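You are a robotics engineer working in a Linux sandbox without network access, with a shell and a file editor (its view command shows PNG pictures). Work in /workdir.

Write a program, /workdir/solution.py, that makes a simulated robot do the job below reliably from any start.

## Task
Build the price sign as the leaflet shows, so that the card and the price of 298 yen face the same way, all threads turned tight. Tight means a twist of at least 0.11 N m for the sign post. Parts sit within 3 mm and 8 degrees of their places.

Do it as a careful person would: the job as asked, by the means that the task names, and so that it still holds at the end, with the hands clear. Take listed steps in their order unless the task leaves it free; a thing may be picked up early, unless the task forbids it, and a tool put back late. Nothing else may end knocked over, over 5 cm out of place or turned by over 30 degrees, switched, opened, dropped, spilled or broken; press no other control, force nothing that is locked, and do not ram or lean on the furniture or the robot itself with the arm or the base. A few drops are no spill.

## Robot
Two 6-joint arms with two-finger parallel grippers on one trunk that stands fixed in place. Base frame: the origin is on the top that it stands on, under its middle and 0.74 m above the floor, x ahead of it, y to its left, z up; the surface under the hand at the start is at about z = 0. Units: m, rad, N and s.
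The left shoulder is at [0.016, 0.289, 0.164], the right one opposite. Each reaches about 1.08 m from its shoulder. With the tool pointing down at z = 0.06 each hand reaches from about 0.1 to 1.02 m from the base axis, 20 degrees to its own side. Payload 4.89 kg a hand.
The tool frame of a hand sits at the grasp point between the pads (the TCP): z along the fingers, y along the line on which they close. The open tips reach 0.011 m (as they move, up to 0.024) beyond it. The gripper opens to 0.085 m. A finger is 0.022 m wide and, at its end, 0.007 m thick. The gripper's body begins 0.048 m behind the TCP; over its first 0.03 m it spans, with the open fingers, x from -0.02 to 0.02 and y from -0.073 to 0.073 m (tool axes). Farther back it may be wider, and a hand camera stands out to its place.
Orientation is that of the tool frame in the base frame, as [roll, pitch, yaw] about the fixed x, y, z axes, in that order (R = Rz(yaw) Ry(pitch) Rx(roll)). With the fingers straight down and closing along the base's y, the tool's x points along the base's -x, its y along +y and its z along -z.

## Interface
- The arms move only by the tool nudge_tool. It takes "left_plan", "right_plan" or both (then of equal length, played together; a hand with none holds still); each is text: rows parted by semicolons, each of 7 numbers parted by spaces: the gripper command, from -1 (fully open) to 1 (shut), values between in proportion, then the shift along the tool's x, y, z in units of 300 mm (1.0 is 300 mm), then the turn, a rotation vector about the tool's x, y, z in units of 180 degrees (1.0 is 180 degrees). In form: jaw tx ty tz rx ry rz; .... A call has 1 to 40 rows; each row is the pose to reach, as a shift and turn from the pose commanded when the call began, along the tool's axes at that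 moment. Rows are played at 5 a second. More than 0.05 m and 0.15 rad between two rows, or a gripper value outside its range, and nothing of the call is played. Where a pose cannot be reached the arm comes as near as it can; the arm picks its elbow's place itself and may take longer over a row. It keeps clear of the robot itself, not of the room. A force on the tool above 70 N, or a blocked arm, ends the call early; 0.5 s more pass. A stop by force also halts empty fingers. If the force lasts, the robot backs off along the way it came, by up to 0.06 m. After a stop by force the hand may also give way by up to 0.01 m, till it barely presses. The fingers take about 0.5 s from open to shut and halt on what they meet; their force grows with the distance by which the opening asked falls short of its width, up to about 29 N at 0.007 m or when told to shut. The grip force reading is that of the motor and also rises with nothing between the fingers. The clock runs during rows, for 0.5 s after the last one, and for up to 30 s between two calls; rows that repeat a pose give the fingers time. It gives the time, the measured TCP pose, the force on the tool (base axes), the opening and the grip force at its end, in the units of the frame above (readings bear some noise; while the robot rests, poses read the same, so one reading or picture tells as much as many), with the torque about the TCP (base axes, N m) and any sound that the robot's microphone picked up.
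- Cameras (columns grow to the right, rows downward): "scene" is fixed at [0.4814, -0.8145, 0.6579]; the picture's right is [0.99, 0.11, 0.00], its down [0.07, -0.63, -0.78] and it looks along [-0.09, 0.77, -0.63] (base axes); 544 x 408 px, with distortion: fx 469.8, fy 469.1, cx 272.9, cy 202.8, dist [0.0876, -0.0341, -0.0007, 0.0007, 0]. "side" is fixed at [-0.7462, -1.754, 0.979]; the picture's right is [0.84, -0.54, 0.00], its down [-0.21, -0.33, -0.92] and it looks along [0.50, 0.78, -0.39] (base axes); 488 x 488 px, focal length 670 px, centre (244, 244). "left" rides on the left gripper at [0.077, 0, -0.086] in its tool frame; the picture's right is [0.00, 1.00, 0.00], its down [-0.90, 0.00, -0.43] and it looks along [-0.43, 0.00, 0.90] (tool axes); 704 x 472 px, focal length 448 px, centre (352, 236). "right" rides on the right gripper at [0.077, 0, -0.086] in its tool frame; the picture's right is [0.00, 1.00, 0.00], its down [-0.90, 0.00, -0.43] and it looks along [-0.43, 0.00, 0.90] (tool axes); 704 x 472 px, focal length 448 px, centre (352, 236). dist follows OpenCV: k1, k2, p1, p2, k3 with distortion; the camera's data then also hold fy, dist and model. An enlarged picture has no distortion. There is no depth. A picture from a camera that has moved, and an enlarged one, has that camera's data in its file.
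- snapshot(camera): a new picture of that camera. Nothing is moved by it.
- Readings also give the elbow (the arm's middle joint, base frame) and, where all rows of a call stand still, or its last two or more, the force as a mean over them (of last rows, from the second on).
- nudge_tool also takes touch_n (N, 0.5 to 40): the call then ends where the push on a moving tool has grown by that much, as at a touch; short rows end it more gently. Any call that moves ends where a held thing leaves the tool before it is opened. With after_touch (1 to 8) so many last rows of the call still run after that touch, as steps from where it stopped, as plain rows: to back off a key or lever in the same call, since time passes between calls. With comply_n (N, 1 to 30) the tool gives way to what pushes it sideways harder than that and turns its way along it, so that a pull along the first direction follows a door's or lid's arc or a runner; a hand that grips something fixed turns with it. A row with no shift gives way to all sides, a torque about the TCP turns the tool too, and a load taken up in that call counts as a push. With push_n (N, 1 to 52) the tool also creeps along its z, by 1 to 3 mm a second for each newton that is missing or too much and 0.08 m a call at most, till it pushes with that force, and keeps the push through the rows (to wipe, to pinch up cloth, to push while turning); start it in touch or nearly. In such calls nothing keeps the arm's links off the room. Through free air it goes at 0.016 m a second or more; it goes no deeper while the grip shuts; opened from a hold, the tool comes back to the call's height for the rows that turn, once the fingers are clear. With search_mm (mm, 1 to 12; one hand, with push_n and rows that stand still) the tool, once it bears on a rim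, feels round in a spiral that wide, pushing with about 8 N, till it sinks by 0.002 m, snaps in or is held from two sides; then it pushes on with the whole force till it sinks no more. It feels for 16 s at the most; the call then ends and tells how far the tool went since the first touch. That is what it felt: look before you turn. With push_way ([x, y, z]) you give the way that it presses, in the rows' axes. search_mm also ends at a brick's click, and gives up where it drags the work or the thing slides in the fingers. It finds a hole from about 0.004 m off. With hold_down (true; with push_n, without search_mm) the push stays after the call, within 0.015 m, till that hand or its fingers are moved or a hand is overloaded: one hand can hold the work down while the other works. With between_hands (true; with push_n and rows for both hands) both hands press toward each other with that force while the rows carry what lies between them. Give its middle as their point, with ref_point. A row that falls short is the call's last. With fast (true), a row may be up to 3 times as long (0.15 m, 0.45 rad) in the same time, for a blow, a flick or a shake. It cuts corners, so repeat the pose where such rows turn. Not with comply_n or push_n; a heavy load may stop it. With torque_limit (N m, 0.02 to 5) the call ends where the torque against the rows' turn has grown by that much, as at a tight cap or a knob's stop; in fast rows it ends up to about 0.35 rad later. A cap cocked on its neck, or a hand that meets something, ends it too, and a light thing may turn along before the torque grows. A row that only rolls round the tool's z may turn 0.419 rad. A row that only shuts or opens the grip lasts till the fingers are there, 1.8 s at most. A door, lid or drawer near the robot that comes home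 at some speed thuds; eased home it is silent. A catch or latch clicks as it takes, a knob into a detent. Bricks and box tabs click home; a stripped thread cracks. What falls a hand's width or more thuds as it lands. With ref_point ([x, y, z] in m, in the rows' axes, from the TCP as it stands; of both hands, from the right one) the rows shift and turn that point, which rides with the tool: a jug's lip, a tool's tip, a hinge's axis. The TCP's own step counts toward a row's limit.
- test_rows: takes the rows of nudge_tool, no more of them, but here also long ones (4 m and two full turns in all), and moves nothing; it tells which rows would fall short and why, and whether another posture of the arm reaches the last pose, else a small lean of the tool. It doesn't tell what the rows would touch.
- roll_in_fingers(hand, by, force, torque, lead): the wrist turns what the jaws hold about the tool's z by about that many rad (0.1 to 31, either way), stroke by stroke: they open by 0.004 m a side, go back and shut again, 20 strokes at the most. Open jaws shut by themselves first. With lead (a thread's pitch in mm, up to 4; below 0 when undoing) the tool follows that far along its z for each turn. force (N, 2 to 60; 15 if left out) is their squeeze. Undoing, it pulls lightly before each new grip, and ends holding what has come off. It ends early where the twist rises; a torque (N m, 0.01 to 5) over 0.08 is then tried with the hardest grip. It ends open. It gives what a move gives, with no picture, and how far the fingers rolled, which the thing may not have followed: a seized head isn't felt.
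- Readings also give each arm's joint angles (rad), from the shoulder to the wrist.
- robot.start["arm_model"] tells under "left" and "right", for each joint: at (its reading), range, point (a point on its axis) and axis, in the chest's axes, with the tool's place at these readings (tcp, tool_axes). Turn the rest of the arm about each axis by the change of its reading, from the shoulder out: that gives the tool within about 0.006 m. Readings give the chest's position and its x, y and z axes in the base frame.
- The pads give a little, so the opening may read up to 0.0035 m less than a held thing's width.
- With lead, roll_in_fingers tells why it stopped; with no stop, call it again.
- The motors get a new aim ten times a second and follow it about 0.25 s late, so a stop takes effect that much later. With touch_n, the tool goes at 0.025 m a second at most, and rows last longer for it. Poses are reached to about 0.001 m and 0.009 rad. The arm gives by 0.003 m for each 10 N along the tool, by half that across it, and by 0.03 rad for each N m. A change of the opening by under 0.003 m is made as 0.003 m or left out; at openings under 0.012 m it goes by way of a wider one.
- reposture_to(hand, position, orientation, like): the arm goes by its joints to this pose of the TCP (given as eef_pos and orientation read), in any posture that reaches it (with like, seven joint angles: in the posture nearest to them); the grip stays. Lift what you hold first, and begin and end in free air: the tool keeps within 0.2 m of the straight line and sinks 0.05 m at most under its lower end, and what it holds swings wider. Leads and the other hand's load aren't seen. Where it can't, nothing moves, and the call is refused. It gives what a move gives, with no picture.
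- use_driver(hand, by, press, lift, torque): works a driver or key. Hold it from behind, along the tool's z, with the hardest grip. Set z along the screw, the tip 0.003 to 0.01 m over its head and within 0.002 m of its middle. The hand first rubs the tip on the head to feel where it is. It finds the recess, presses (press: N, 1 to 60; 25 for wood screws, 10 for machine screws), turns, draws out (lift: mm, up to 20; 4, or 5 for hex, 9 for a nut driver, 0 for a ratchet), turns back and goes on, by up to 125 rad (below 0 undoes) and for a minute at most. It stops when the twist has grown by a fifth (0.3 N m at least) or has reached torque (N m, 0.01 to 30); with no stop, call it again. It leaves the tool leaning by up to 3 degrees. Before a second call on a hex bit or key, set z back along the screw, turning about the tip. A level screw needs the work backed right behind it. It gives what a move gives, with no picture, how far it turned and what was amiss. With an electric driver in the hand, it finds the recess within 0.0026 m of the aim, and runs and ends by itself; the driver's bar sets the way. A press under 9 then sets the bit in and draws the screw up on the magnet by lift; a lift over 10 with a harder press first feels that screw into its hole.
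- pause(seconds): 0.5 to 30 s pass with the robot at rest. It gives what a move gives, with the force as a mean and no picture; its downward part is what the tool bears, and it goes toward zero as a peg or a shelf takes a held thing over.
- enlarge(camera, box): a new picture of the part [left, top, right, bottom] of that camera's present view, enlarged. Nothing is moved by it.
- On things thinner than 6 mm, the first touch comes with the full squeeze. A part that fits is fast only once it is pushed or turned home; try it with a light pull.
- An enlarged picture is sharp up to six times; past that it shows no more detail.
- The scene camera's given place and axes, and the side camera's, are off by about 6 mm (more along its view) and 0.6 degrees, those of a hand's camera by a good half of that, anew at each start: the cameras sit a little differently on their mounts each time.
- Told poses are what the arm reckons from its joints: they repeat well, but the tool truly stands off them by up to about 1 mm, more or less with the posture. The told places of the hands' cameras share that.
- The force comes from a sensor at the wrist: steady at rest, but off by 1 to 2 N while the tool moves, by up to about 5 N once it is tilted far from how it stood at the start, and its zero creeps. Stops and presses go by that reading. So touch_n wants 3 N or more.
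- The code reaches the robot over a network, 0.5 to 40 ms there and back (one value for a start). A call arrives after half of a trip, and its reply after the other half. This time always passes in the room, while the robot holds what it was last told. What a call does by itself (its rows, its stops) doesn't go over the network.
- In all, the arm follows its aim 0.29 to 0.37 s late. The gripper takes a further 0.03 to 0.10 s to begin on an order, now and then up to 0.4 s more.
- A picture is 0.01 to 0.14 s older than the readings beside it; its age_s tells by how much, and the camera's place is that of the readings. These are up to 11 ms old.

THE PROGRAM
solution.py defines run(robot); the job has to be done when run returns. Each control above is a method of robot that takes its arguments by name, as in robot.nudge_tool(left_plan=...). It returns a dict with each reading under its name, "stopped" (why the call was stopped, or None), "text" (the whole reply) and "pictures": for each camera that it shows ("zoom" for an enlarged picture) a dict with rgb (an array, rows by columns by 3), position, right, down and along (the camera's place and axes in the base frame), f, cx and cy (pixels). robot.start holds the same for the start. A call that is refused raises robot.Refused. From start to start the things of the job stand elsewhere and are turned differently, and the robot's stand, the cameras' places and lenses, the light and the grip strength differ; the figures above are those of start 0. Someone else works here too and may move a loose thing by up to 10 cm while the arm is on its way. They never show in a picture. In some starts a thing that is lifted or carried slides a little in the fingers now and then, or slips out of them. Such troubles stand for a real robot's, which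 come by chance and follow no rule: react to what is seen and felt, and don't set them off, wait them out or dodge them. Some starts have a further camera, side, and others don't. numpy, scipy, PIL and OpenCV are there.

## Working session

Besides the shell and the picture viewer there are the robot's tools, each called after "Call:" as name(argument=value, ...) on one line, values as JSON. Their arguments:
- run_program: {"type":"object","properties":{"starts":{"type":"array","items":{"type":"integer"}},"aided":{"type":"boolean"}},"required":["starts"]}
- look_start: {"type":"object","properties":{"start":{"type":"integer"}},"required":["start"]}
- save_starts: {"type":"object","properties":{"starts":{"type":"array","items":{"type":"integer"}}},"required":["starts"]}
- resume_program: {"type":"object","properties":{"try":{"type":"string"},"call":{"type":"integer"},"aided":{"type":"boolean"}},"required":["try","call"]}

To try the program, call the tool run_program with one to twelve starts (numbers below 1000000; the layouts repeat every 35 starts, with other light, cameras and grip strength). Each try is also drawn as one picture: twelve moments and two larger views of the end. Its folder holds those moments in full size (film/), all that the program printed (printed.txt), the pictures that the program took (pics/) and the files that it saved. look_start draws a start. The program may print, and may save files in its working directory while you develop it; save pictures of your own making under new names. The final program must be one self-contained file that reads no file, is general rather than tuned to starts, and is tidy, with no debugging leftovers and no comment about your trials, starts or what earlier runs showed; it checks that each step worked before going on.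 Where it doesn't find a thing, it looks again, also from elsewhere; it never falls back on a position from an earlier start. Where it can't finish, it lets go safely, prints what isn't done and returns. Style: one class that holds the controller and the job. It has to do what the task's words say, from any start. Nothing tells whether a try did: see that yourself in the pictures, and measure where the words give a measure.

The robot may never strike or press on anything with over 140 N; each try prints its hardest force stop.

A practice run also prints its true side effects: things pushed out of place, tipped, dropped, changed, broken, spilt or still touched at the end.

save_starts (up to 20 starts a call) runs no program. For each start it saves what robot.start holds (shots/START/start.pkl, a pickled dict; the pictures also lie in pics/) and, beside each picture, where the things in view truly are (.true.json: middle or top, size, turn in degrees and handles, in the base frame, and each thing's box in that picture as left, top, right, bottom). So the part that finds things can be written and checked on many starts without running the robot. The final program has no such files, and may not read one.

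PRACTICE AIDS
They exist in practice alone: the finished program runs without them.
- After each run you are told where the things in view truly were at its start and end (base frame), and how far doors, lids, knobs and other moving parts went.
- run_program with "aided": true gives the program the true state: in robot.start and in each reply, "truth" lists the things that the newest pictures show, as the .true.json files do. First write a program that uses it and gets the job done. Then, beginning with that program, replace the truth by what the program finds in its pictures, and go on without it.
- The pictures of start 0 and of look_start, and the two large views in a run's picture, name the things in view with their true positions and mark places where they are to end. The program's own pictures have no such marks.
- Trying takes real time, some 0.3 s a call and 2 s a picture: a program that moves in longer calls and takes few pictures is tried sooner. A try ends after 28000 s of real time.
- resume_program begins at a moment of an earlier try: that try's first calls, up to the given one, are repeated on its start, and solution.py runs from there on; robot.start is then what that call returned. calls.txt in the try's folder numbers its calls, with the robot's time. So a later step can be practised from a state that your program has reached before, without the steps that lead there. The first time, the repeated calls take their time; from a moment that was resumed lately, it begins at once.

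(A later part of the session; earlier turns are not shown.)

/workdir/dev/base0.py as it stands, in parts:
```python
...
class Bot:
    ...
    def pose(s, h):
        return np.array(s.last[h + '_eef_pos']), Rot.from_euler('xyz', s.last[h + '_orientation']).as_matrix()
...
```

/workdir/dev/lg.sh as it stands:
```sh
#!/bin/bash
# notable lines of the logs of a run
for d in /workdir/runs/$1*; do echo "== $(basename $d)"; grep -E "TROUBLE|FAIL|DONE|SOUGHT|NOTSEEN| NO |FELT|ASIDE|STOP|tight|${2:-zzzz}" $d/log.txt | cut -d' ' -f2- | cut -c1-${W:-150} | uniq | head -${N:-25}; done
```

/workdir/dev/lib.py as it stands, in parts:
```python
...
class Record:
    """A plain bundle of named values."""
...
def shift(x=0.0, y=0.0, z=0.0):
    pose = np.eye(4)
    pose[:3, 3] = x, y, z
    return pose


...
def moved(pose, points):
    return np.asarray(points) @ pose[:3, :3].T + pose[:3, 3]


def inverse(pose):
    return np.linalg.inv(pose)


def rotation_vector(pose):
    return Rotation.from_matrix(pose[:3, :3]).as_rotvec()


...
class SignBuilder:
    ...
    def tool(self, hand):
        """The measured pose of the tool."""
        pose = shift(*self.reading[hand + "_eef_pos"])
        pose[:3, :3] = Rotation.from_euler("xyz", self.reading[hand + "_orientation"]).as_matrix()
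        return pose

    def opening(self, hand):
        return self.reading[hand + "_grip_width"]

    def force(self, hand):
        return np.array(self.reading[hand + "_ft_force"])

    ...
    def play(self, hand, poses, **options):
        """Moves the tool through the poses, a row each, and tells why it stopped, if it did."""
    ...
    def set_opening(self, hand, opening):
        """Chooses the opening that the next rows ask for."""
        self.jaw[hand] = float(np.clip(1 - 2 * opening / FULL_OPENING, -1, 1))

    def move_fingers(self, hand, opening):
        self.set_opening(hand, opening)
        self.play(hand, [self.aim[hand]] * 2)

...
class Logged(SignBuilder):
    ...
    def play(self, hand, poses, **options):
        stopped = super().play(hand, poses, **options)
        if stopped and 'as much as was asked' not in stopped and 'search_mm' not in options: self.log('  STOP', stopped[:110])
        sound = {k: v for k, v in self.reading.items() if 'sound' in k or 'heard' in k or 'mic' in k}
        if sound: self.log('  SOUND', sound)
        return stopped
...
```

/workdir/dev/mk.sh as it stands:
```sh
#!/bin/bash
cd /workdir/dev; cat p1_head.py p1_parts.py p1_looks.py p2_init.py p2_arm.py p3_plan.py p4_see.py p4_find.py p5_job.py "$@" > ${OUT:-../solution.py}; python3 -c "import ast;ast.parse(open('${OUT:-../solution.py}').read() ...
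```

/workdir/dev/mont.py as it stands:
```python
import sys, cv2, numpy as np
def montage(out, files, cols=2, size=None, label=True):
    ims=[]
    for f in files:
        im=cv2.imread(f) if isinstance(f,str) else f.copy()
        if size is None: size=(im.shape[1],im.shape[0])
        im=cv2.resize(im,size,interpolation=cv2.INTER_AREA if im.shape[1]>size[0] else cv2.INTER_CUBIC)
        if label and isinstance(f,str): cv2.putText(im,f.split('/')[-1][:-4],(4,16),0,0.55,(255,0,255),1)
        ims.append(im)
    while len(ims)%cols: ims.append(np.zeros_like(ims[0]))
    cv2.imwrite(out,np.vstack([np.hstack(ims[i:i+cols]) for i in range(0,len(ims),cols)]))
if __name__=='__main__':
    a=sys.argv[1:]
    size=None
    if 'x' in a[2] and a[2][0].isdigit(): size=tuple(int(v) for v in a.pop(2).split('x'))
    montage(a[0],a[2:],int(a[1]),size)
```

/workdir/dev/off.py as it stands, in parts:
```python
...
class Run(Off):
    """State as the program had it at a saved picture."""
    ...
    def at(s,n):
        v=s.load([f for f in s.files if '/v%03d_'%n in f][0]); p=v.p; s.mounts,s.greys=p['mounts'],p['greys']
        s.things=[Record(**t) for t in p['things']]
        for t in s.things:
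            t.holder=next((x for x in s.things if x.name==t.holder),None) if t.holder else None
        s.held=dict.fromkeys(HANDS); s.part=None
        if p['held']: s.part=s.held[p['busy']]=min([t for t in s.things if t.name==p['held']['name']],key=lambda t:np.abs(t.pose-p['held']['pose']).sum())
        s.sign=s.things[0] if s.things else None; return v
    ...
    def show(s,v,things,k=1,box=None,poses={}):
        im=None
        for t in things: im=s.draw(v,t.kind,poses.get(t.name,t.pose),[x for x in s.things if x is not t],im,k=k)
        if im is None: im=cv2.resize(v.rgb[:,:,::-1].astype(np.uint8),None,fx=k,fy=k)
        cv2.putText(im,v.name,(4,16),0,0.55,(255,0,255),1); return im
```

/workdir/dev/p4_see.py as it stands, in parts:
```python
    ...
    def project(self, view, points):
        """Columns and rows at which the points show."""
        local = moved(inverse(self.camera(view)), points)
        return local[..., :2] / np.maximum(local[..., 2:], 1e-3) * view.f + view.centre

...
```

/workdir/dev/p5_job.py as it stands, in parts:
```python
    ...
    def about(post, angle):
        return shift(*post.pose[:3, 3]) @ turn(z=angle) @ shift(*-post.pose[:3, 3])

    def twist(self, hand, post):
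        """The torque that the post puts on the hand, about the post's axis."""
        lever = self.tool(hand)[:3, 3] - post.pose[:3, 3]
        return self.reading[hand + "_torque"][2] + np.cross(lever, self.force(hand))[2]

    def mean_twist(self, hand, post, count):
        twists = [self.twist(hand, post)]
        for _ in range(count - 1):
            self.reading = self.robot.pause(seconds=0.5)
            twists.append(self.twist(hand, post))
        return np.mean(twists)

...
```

Call:
run_program(starts=[1,3,4,5], aided=true)

```text
start 1: the program ran to its end; ended at 566 s after 159 calls; force stops 0; side effects: sign rail price is still touched; picture: runs/021_start1/film.png
truly, at the start (base frame, m): spacer tube middle [0.141, -0.2, 0.026], turned -151.0 degrees; red end cap middle [0.122, 0.128, 0.013], turned 9.0 degrees; spacer tube middle [0.187, 0.076, 0.026], turned -74.0 degrees; red end cap middle [0.381, -0.367, 0.013], turned -15.0 degrees; black price rail middle [0.015, 0.214, 0.011], turned 72.0 degrees; red card rail middle [0.207, -0.197, 0.011], turned -89.0 degrees; eight tile middle [0.249, 0.43, 0.034], turned -102.0 degrees; two tile middle [0.238, 0.381, 0.034], turned -102.0 degrees; nine tile middle [0.228, 0.332, 0.034], turned -102.0 degrees; croquette card middle [0.502, 0.392, 0.051], turned -92.0 degrees; orange offer flag middle [0.349, -0.306, 0.033], turned 156.0 degrees; sign post middle [0.34, -0.088, 0.088], turned 83.0 degrees; sign post middle [0.33, -0.167, 0.088], turned 83.0 degrees; price sign leaflet middle [0.531, -0.1, 0.133], turned -88.0 degrees; card rack middle [0.503, 0.392, 0.01], turned -92.0 degrees; peg block middle [0.335, -0.127, 0.012], turned -97.0 degrees
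truly, at the end (base frame, m): spacer tube middle [0.141, -0.2, 0.026], turned -151.0 degrees; red end cap middle [0.122, 0.128, 0.013], turned 9.0 degrees; spacer tube middle [0.187, 0.076, 0.026], turned -74.0 degrees; red end cap middle [0.381, -0.367, 0.013], turned -15.0 degrees; black price rail middle [0.401, 0.402, 0.041], turned 90.0 degrees; red card rail middle [0.207, -0.197, 0.011], turned -89.0 degrees; yen tile middle [0.27, 0.527, 0.034], turned -102.0 degrees; eight tile middle [0.249, 0.43, 0.034], turned -102.0 degrees; two tile middle [0.238, 0.381, 0.034], turned -102.0 degrees; nine tile middle [0.228, 0.332, 0.034], turned -102.0 degrees; croquette card middle [0.502, 0.392, 0.051], turned -92.0 degrees; orange offer flag middle [0.349, -0.306, 0.033], turned 156.0 degrees; sign post middle [0.31, 0.215, 0.086], turned 150.0 degrees; sign post middle [0.311, 0.005, 0.086], turned 119.0 degrees; card rack middle [0.503, 0.392, 0.01], turned -92.0 degrees; tile rack middle [0.249, 0.43, 0.01], turned -102.0 degrees

start 3: the program ran to its end; ended at 1181 s after 373 calls; force stops 0; side effects: none; picture: runs/021_start3/film.png
truly, at the start (base frame, m): spacer tube middle [0.116, -0.267, 0.026], turned -95.0 degrees; red end cap middle [0.295, -0.352, 0.013], turned -152.0 degrees; spacer tube middle [0.266, -0.267, 0.026], turned -77.0 degrees; red end cap middle [0.318, -0.274, 0.013], turned -94.0 degrees; black price rail middle [0.176, -0.096, 0.011], turned -105.0 degrees; red card rail middle [0.266, -0.118, 0.011], turned -95.0 degrees; yen tile middle [0.236, 0.382, 0.034], turned -95.0 degrees; eight tile middle [0.228, 0.282, 0.034], turned -95.0 degrees; two tile middle [0.224, 0.232, 0.034], turned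 -95.0 degrees; nine tile middle [0.22, 0.183, 0.034], turned -95.0 degrees; croquette card middle [0.385, 0.273, 0.051], turned -122.0 degrees; orange offer flag middle [0.201, -0.287, 0.033], turned -91.0 degrees; sign post middle [0.383, -0.208, 0.088], turned 90.0 degrees; sign post middle [0.383, -0.288, 0.088], turned 90.0 degrees; price sign leaflet middle [0.614, -0.113, 0.133], turned -92.0 degrees; peg block middle [0.383, -0.248, 0.012], turned -90.0 degrees
truly, at the end (base frame, m): spacer tube middle [0.116, -0.267, 0.026], turned -95.0 degrees; red end cap middle [0.295, -0.352, 0.013], turned -152.0 degrees; spacer tube middle [0.266, -0.267, 0.026], turned -77.0 degrees; red end cap middle [0.318, -0.274, 0.013], turned -94.0 degrees; black price rail middle [0.36, 0.011, 0.061], turned -90.0 degrees; red card rail middle [0.266, -0.118, 0.011], turned -95.0 degrees; yen tile middle [0.451, 0.478, 0.003], turned -88.0 degrees; eight tile middle [0.359, -0.011, 0.084], turned -90.0 degrees; two tile middle [0.36, 0.075, 0.084], turned -90.0 degrees; nine tile middle [0.36, 0.032, 0.084], turned -90.0 degrees; croquette card middle [0.385, 0.273, 0.051], turned -122.0 degrees; orange offer flag middle [0.201, -0.287, 0.033], turned -91.0 degrees; sign post middle [0.36, 0.115, 0.086], turned 121.0 degrees; sign post middle [0.36, -0.095, 0.086], turned 90.0 degrees; sign foot middle [0.36, 0.01, 0.011], turned -90.0 degrees; tile rack middle [0.229, 0.282, 0.01], turned -95.0 degrees

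start 4: the program ran to its end; ended at 1089 s after 454 calls; force stops 0; side effects: none; picture: runs/021_start4/film.png
truly, at the start (base frame, m): spacer tube middle [0.15, -0.054, 0.026], turned -14.0 degrees; red end cap middle [0.304, -0.169, 0.013], turned -166.0 degrees; spacer tube middle [0.355, -0.321, 0.026], turned 109.0 degrees; red end cap middle [0.46, 0.009, 0.013], turned -157.0 degrees; black price rail middle [0.099, 0.203, 0.011], turned 32.0 degrees; red card rail middle [0.249, -0.024, 0.011], turned -92.0 degrees; yen tile middle [0.233, 0.542, 0.034], turned -75.0 degrees; eight tile middle [0.259, 0.445, 0.034], turned -75.0 degrees; two tile middle [0.273, 0.397, 0.034], turned -75.0 degrees; nine tile middle [0.286, 0.349, 0.034], turned -75.0 degrees; croquette card middle [0.431, 0.412, 0.051], turned -123.0 degrees; orange offer flag middle [0.327, -0.112, 0.033], turned -37.0 degrees; sign post middle [0.442, -0.126, 0.088], turned 92.0 degrees; sign post middle [0.444, -0.206, 0.088], turned 92.0 degrees; price sign leaflet middle [0.62, -0.037, 0.133], turned -98.0 degrees; sign foot middle [0.36, 0.11, 0.011], turned -90.0 degrees
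truly, at the end (base frame, m): spacer tube middle [0.16, 0.001, 0.026], turned -45.0 degrees; red end cap middle [0.304, -0.169, 0.013], turned -166.0 degrees; spacer tube middle [0.355, -0.321, 0.026], turned 109.0 degrees; red end cap middle [0.46, 0.009, 0.013], turned -157.0 degrees; black price rail middle [0.359, 0.111, 0.061], turned 90.0 degrees; red card rail middle [0.249, -0.024, 0.011], turned -92.0 degrees; yen tile middle [0.36, 0.047, 0.084], turned -90.0 degrees; eight tile middle [0.359, 0.09, 0.084], turned -90.0 degrees; two tile middle [0.359, 0.175, 0.084], turned -90.0 degrees; nine tile middle [0.359, 0.132, 0.084], turned -90.0 degrees; croquette card middle [0.431, 0.412, 0.051], turned -123.0 degrees; orange offer flag middle [0.327, -0.112, 0.033], turned -37.0 degrees; sign post middle [0.359, 0.215, 0.086], turned 121.0 degrees; sign post middle [0.36, 0.005, 0.086], turned 83.0 degrees; sign foot middle [0.36, 0.11, 0.011], turned -90.0 degrees; peg block middle [0.442, -0.167, 0.012], turned -89.0 degrees

start 5: the program ran to its end; ended at 938 s after 371 calls; force stops 0; side effects: none; picture: runs/021_start5/film.png
truly, at the start (base frame, m): spacer tube middle [0.505, -0.38, 0.026], turned 22.0 degrees; red end cap middle [0.498, -0.083, 0.013], turned 99.0 degrees; spacer tube middle [0.433, -0.386, 0.026], turned -163.0 degrees; red end cap middle [0.466, -0.237, 0.013], turned -168.0 degrees; black price rail middle [0.194, 0.495, 0.011], turned 108.0 degrees; red card rail middle [0.19, -0.031, 0.011], turned 52.0 degrees; yen tile middle [0.315, 0.487, 0.034], turned -82.0 degrees; eight tile middle [0.328, 0.388, 0.034], turned -82.0 degrees; two tile middle [0.335, 0.338, 0.034], turned -82.0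 degrees; nine tile middle [0.341, 0.289, 0.034], turned -82.0 degrees; croquette card middle [0.541, 0.297, 0.051], turned -83.0 degrees; orange offer flag middle [0.132, -0.178, 0.033], turned 10.0 degrees; sign post middle [0.379, -0.073, 0.088], turned 88.0 degrees; sign post middle [0.376, -0.153, 0.088], turned 88.0 degrees; price sign leaflet middle [0.632, -0.066, 0.133], turned -88.0 degrees; card rack middle [0.542, 0.298, 0.01], turned -83.0 degrees
truly, at the end (base frame, m): spacer tube middle [0.36, 0.006, 0.098], turned 22.0 degrees; red end cap middle [0.359, 0.216, 0.159], turned 10.0 degrees; spacer tube middle [0.359, 0.216, 0.098], turned -163.0 degrees; red end cap middle [0.359, 0.006, 0.159], turned 162.0 degrees; black price rail middle [0.359, 0.112, 0.061], turned -90.0 degrees; red card rail middle [0.359, 0.111, 0.135], turned 90.0 degrees; yen tile middle [0.359, 0.048, 0.084], turned -89.0 degrees; eight tile middle [0.359, 0.09, 0.084], turned -90.0 degrees; two tile middle [0.358, 0.176, 0.084], turned -90.0 degrees; nine tile middle [0.359, 0.133, 0.084], turned -90.0 degrees; croquette card middle [0.359, 0.11, 0.175], turned -90.0 degrees; orange offer flag middle [0.359, 0.111, 0.241], turned -89.0 degrees; sign post middle [0.359, 0.216, 0.086], turned 106.0 degrees; sign post middle [0.359, 0.006, 0.086], turned 118.0 degrees; tasting cup middle [0.344, -0.68, 0.025], turned 90.0 degrees; clay teapot middle [0.193, -0.807, 0.032], turned 0.0 degrees
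```

```bash
cd /workdir/dev; N=22 W=175 ./lg.sh 021
```

```text
== 021_start1
c69 v21   tight left 0.11 0.25 0.22
c112 v25   tight right 0.15 0.19 0.17 0.25 0.24
c126 v29 TROUBLE the black rail sits too far askew in the fingers; looking again
c139 v32 SOUGHT black rail [0.4 0.4 0. ] -> [0.399 0.401 0.   ] up 1.00 on None true-est [-1.1 0.8 0.0] tilt 0
c147 v34 TROUBLE the right arm finds no way there; looking again
c149 v35 TROUBLE the right arm finds no way there; looking again
c151 v36 TROUBLE the right arm finds no way there; looking again
c153 v37 TROUBLE the right arm finds no way there; looking again
c155 v38 TROUBLE the right arm finds no way there; looking again
c157 v39 TROUBLE the right arm finds no way there; looking again
c157 v39 FAIL <run_path>.Trouble: the black rail could not be mounted ['run 1526', 'build 1418', 'mount 1411']
== 021_start3
c79 v21   tight left 0.09 0.17 0.09 0.17 0.10 0.28 0.22
c123 v25   tight left 0.13 0.09 0.11 0.12 0.35 0.27
c159 v33   FELT [-0.9 0.3 -14.3]  it sank and bears again, or is held from two sides; the comm
c176 v37   FELT [-1.0 -1.2 -13.5]  it sank and bears again, or is held from two sides; the comm
c193 v41   FELT [-0.4 0.5 -14.1]  it sank and bears again, or is held from two sides; the comm
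c196 v42 grasp tile yen left tilt 45 gap 0.005 ASIDE
c212 v47   look NOTSEEN 0.16/66 0.15/66 0.15/66 [0.0 0.0] true-est [2.0 -29.0 -25.0] tilt 90
c235 v57 TROUBLE the tile yen is nowhere to be seen; looking again
c258 v67 TROUBLE the tile yen is nowhere to be seen; looking again
c281 v77 TROUBLE the tile yen is nowhere to be seen; looking again
c304 v87 TROUBLE the tile yen is nowhere to be seen; looking again
c327 v97 TROUBLE the tile yen is nowhere to be seen; looking again
c348 v107 TROUBLE the tile yen is nowhere to be seen; looking again
c371 v117 TROUBLE the tile yen is nowhere to be seen; looking again
c371 v117 FAIL <run_path>.Trouble: the tile yen could not be mounted ['run 1526', 'build 1418', 'mount 1411']
== 021_start4
c84 v21   tight left 0.14 0.12 0.15 0.12 0.13 0.16 0.27 0.17 0.48 0.48
c141 v25   tight left 0.13 0.08 0.13 0.08 0.15 0.09 0.17 0.10 0.22 0.17 0.37 0.32
c179 v33   FELT [0.5 0.0 -13.5]  it sank and bears again, or is held from two sides; the comm
c198 v38 grasp tile 8 left tilt 36 gap 0.006 ASIDE
c226 v45   FELT [-0.1 -2.6 -15.9]  it sank and bears again, or is held from two sides; the comm
c247 v51   look NOTSEEN 0.30/56 [0.0 0.0] true-est [-0.8 -1.3 0.0] tilt 0
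c268 v61 TROUBLE the tube is nowhere to be seen; looking again
c272 v62 SOUGHT tube [ 0.149 -0.055  0.   ] -> [ 0.15  -0.055  0.   ] up 1.00 on None true-est [0.2 -0.8 0.0] tilt 0
c282 v65 TROUBLE the left arm finds no way there; looking again
c294 v69 SOUGHT tube [ 0.16 -0.    0.  ] -> [0.161 0.001 0.   ] up 1.00 on None true-est [0.6 0.1 0.0] tilt 0
c298 v71   look NOTSEEN 0.52/56 [0.0 0.0] true-est [0.2 0.1 0.0] tilt 0
c301 v72 SOUGHT tube [0.16  0.001 0.   ] -> [0.16  0.001 0.   ] up 1.00 on None true-est [0.2 0.1 0.0] tilt 0
c305 v74   look NOTSEEN 0.52/56 [0.0 0.0] true-est [0.2 0.4 0.0] tilt 0
c308 v75 SOUGHT tube [0.16  0.001 0.   ] -> [0.16  0.001 0.   ] up 1.00 on None true-est [0.1 -0.0 0.0] tilt 0
c312 v77   look NOTSEEN 0.50/56 [0.0 0.0] true-est [0.3 0.4 0.0] tilt 0
c315 v78 SOUGHT tube [0.16  0.001 0.   ] -> [0.16  0.001 0.   ] up 1.00 on None true-est [0.2 0.0 0.0] tilt 0
c319 v80   look NOTSEEN 0.54/56 [0.0 0.0] true-est [0.5 0.1 0.0] tilt 0
c322 v81 SOUGHT tube [0.16  0.001 0.   ] -> [0.16  0.001 0.   ] up 1.00 on None true-est [0.2 0.1 0.0] tilt 0
c332 v84 TROUBLE the left arm finds no way there; looking again
c344 v88 SOUGHT tube [ 0.16 -0.    0.  ] -> [ 0.16 -0.    0.  ] up 1.00 on None true-est [0.2 -0.1 0.0] tilt 0
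c348 v90   look NOTSEEN 0.50/56 [0.0 0.0] true-est [0.3 0.2 0.0] tilt 0
c351 v91 SOUGHT tube [0.16 0.   0.  ] -> [0.161 0.    0.   ] up 1.00 on None true-est [0.7 0.2 0.0] tilt 0
== 021_start5
c75 v21   tight left 0.17 0.12 0.14 0.14 0.22 0.21
c127 v25   tight left 0.06 0.12 0.06 0.09 0.14 0.14 0.15 0.10 0.10 0.27 0.17
c127 v25 grasp black rail left tilt 54 gap 0.011 ASIDE
c177 v37   FELT [-0.8 -0.4 -14.0]  it sank and bears again, or is held from two sides; the comm
c194 v41   FELT [1.4 0.6 -14.0]  it sank and bears again, or is held from two sides; the comm
c211 v45   FELT [-1.0 -0.7 -14.3] 
c230 v49   FELT [0.1 -0.4 -14.2]  it sank and bears again, or is held from two sides; the comm
c276 v61   confirm foot NO 0.63/239 w0.28 doubt [0.0 0.1] [0.8 0.1] true-est [0.6 0.9 0.5] tilt 0
c283 v63   confirm foot NO 0.62/225 w0.22 doubt [0.0 0.1] [-0.9 -0.7] true-est [0.6 0.7 0.5] tilt 0
c371 v84 DONE cpu 66
```

```bash
cd /workdir/dev; sed -n 52,66p ../runs/021_start4/calls.txt | tr '\n' ';'; grep -n "SEAT post" ../runs/021_start4/log.txt; python3 - <<'E'
from off import *
o=Run('021_start4'); v=o.at(21); print([ (t.pose[:3,3]*1000).round(1) for t in o.things if t.kind=='post'])
E
```

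```text
52 190.0 s nudge_tool;53 191.9 s nudge_tool;54 194.4 s nudge_tool;55 195.4 s pause;56 196.4 s pause;57 197.4 s pause;58 198.4 s pause;59 199.4 s pause;60 200.7 s nudge_tool;61 202.0 s nudge_tool;62 203.0 s pause;63 204.3 s nudge_tool;64 205.3 s pause;65 206.6 s nudge_tool;66 207.6 s pause;12:185 c51 v21   SEAT post 1.00/52 [-0.8 0.9 -0.1] true-est [-0.8 -0.1 0.5] tilt 0
21:342 c103 v25   SEAT post 1.00/51 [-0.6 -0.5 0.2] true-est [0.1 -0.2 0.5] tilt 0
[array([359.8, 215.1,  10. ]), array([ 443.5, -206.4,   12. ])]
```

```bash
cd /workdir/dev; cat > x_exp.py <<'E'


def run(robot):
    b = SignBuilder(robot); h = 'left'; tool = b.tool(h); post = Record(pose=shift(0.3598, 0.2151, 0.01))
    b.set_opening(h, 0.045)
    def yaw():
        r = robot.snapshot(camera='left'); return [t['yaw'] for t in r['truth'] if t['name'] == 'sign foot' or t['name'] == 'sign post' and t['centre'][1] > 0.1]
    zero = b.mean_twist(h, post, 6); F0 = b.force(h); print('zero %.3f' % zero, F0, yaw())
    b.move_fingers(h, 0); print('grip', b.reading['left_grip_force'], b.opening(h))
    for k, angle in enumerate(np.arange(0, 26) * 0.025):
        b.play(h, [b.about(post, -angle) @ tool] * 3); first = b.twist(h, post) - zero
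        t = b.mean_twist(h, post, 3) - zero
        print('%.0f' % np.degrees(angle), 'tool %.1f' % np.degrees(rotation_vector(b.tool(h) @ inverse(tool))[2]), 'tw %.2f %.2f' % (first, t), (b.force(h) - F0).round(0), yaw() if k % 2 == 0 else '', 'CRACK' if 'crack' in b.reading['text'] else '')
        if t > 0.6: break
    b.move_fingers(h, 0.045); print(yaw(), b.mean_twist(h, post, 3) - zero)
E
./mk.sh x_exp.py
```

```text
(no output)
```

Call:
resume_program(try="021_start4", call=54, aided=true)

```text
start 4: the program ran to its end; ended at 291 s after 102 calls; force stops 0; side effects: none; picture: runs/022_start4/film.png
truly, at the start (base frame, m): spacer tube middle [0.15, -0.054, 0.026], turned -14.0 degrees; red end cap middle [0.304, -0.169, 0.013], turned -166.0 degrees; spacer tube middle [0.355, -0.321, 0.026], turned 109.0 degrees; red end cap middle [0.46, 0.009, 0.013], turned -157.0 degrees; black price rail middle [0.099, 0.203, 0.011], turned 32.0 degrees; red card rail middle [0.249, -0.024, 0.011], turned -92.0 degrees; yen tile middle [0.233, 0.542, 0.034], turned -75.0 degrees; eight tile middle [0.259, 0.445, 0.034], turned -75.0 degrees; two tile middle [0.273, 0.397, 0.034], turned -75.0 degrees; nine tile middle [0.286, 0.349, 0.034], turned -75.0 degrees; croquette card middle [0.431, 0.412, 0.051], turned -123.0 degrees; orange offer flag middle [0.327, -0.112, 0.033], turned -37.0 degrees; sign post middle [0.442, -0.126, 0.088], turned 92.0 degrees; sign post middle [0.444, -0.206, 0.088], turned 92.0 degrees; price sign leaflet middle [0.62, -0.037, 0.133], turned -98.0 degrees; sign foot middle [0.36, 0.11, 0.011], turned -90.0 degrees
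truly, at the end (base frame, m): spacer tube middle [0.15, -0.054, 0.026], turned -14.0 degrees; red end cap middle [0.304, -0.169, 0.013], turned -166.0 degrees; spacer tube middle [0.355, -0.321, 0.026], turned 109.0 degrees; red end cap middle [0.46, 0.009, 0.013], turned -157.0 degrees; black price rail middle [0.099, 0.203, 0.011], turned 32.0 degrees; red card rail middle [0.249, -0.024, 0.011], turned -92.0 degrees; yen tile middle [0.233, 0.542, 0.034], turned -75.0 degrees; eight tile middle [0.259, 0.445, 0.034], turned -75.0 degrees; two tile middle [0.273, 0.397, 0.034], turned -75.0 degrees; nine tile middle [0.286, 0.349, 0.034], turned -75.0 degrees; croquette card middle [0.431, 0.412, 0.051], turned -123.0 degrees; orange offer flag middle [0.327, -0.112, 0.033], turned -37.0 degrees; sign post middle [0.361, 0.215, 0.086], turned 121.0 degrees; sign post middle [0.444, -0.206, 0.088], turned 92.0 degrees; sign foot middle [0.36, 0.11, 0.011], turned -90.0 degrees; card rack middle [0.432, 0.412, 0.01], turned -123.0 degrees
zero 0.040 [-0.7 -0.4  0.2] [135.0, -90.0]
grip 37.0 0.0216
0 tool -0.1 tw -0.02 -0.03 [-1.  0. -0.] [135.0, -90.0] 
1 tool -1.4 tw 0.13 0.08 [-5.  3. -0.]  
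3 tool -2.9 tw 0.10 0.04 [-2.  3. -1.] [133.0, -90.0] 
4 tool -4.1 tw 0.21 0.17 [-3.  4. -0.]  
6 tool -5.4 tw 0.15 0.16 [-2.  4. -1.] [130.0, -90.0] 
7 tool -6.8 tw 0.10 0.10 [-2.  4.  0.]  
9 tool -8.3 tw 0.11 0.09 [-5.  3.  0.] [128.0, -90.0] 
10 tool -9.8 tw 0.22 0.21 [-3.  3. -1.]  
11 tool -11.1 tw 0.14 0.14 [-2.  4. -1.] [125.0, -90.0] 
13 tool -12.7 tw 0.12 0.14 [-2.  4. -0.]  
14 tool -14.0 tw 0.18 0.16 [-3.  3. -0.] [123.0, -90.0] 
16 tool -15.9 tw 0.11 0.11 [-1.  2. -0.]  
17 tool -16.9 tw 0.34 0.28 [-3.  3.  0.] [121.0, -90.0] 
19 tool -18.3 tw 0.47 0.41 [-4.  3. -0.]  
20 tool -19.6 tw 0.55 0.50 [-3.  3. -1.] [121.0, -90.0] 
21 tool -20.7 tw 0.59 0.57 [-3.  3. -1.]  
23 tool -23.0 tw 0.45 0.39 [-2.  4. -1.] [121.0, -90.0] 
24 tool -24.4 tw 0.58 0.53 [-1.  1. -0.]  
26 tool -25.7 tw 0.47 0.46 [-3.  3. -1.] [121.0, -90.0] 
27 tool -27.4 tw 0.47 0.46 [-3.  4. -1.]  
29 tool -28.8 tw 0.53 0.45 [-2.  5. -1.] [121.0, -90.0] 
30 tool -30.4 tw 0.54 0.48 [-2.  4. -1.]  
32 tool -31.9 tw 0.45 0.41 [-2.  5. -1.] [121.0, -90.0] 
33 tool -33.5 tw 0.37 0.36 [-0.  5. -1.]  
34 tool -34.8 tw 0.32 0.28 [-1.  5. -1.] [121.0, -90.0] 
36 tool -36.1 tw 0.25 0.20 [-3.  4. -1.]  
[121.0, -90.0] -0.009418333333333313
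```

```bash
cd /workdir/dev; rm -f m1.png; python3 - <<'E'
from off import *
o=Run('021_start4'); ims=[]
for n in (50,51,70,71):
    v=o.at(n); t=min([t for t in o.things if t.kind=='tube'],key=lambda t:t.pose[0,3]); im=o.show(v,[t],k=2); c=(o.project(v,moved(t.pose,[0,0,.04]))*2).astype(int); c=np.clip(c,200,[1208,744]); ims.append(im[c[1]-200:c[1]+200,c[0]-200:c[0]+200])
montage('m1.png',ims,4)
E
cat dry.py | head -50; ls ../shots | wc -l; cat truth.py | head -30
```

```text
"""Kinematic dry run of the planner on the saved layouts."""
import sys,time,pickle,os; sys.path.insert(0,'/workdir'); sys.path.insert(0,'/workdir/dev')
from solution import *
from truth import things
FOOT=pickle.load(open('/workdir/dev/foot.pkl','rb')) if os.path.exists('/workdir/dev/foot.pkl') else {}
class Dry(SignBuilder):
    def __init__(s,st):
        s.st=st; start=pickle.load(open(f'/workdir/shots/{st}/start.pkl','rb')); s.reading=start
        s.aim={h:SignBuilder.tool(s,h) for h in HANDS}; s.jaw=dict.fromkeys(HANDS,-1.0); s.held=dict.fromkeys(HANDS); s.busy='right'; s.things=[]; s.t=0; s.notes=[]
    def tool(s,h): return s.aim[h]
    def opening(s,h): return GRIPS[s.held[h].kind].width if s.held[h] else (1-s.jaw[h])/2*FULL_OPENING
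    def play(s,h,poses,**o):
        s.t+=len(poses)*0.2+0.6; s.aim[h]=poses[-1]
    def lower(s,h,goal,f): s.aim[h]=goal@inverse(s.held[h].grip); s.t+=3; return 0
    def screw(s,h): s.t+=80
    def look_at_part(s,*a): pass
    look_at_load=look_at_sign=look_at_part
    def survey(s):
        for h in HANDS: s.aim[h]=s.park_pose(h,-0.9)
        s.things=[t for t in map(true_thing,things(s.st)) if t and t.name!='foot']
        T={t.name:t for t in s.things}
        s.sign=Record(name='foot',kind='foot',pose=FOOT.get(s.st,flat(0.33,0.03,0,-np.pi/2)),seat=None); s.things.append(s.sign)
        s.things+= [Record(name='tile 5',kind='tile',pose=T['tile 8'].pose@shift(-0.05),seat=None),Record(name='tile rack',kind='tile rack',pose=T['tile 8'].pose@shift(z=-0.006),seat=None)]
    def choose_grasp(s,part,goal):
        w=super().choose_grasp(part,goal); tl=np.degrees(np.arccos(-w.grip[2,2].clip(-1,1)))
        if tl>1 or not w.direct or w.gap<0.003: s.notes.append('%s:%s%.0f%s%s'%(part.name,w.hand[0],tl,'' if w.direct else ' ASIDE',' gap %.3f'%w.gap if w.gap<0.003 else ''))
        return w
for st in map(int,sys.argv[1:]):
    d=Dry(st); t0=time.time()
    try: d.build(); r='ok'
    except Trouble as e: r='FAIL '+str(e)
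    print(st,r,'%.0fs cpu %.0f'%(d.t,time.time()-t0),'; '.join(d.notes),flush=True)
35
import json, glob, numpy as np
def things(s):
    out=[]
    for f in sorted(glob.glob(f'/workdir/shots/{s}/pics/*.true.json')):
        for t in json.load(open(f))['things']:
            if not any(o['name']==t['name'] and np.allclose(o['centre'],t['centre'],atol=0.004) for o in out):
                out.append(t)
    return out
if __name__=='__main__':
    by={}
    for s in range(35):
        for t in things(s):
            by.setdefault(t['name'],[]).append((s,t))
    for n,l in by.items():
        c=np.array([t['centre'] for s,t in l]); y=np.array([t['yaw'] for s,t in l])
        print(n,len(l),'min',c.min(0),'max',c.max(0),'size',set(tuple(t['size']) for s,t in l), 'keys', set(k for s,t in l for k in t))
        print('   yaws',y.astype(int).tolist())
```

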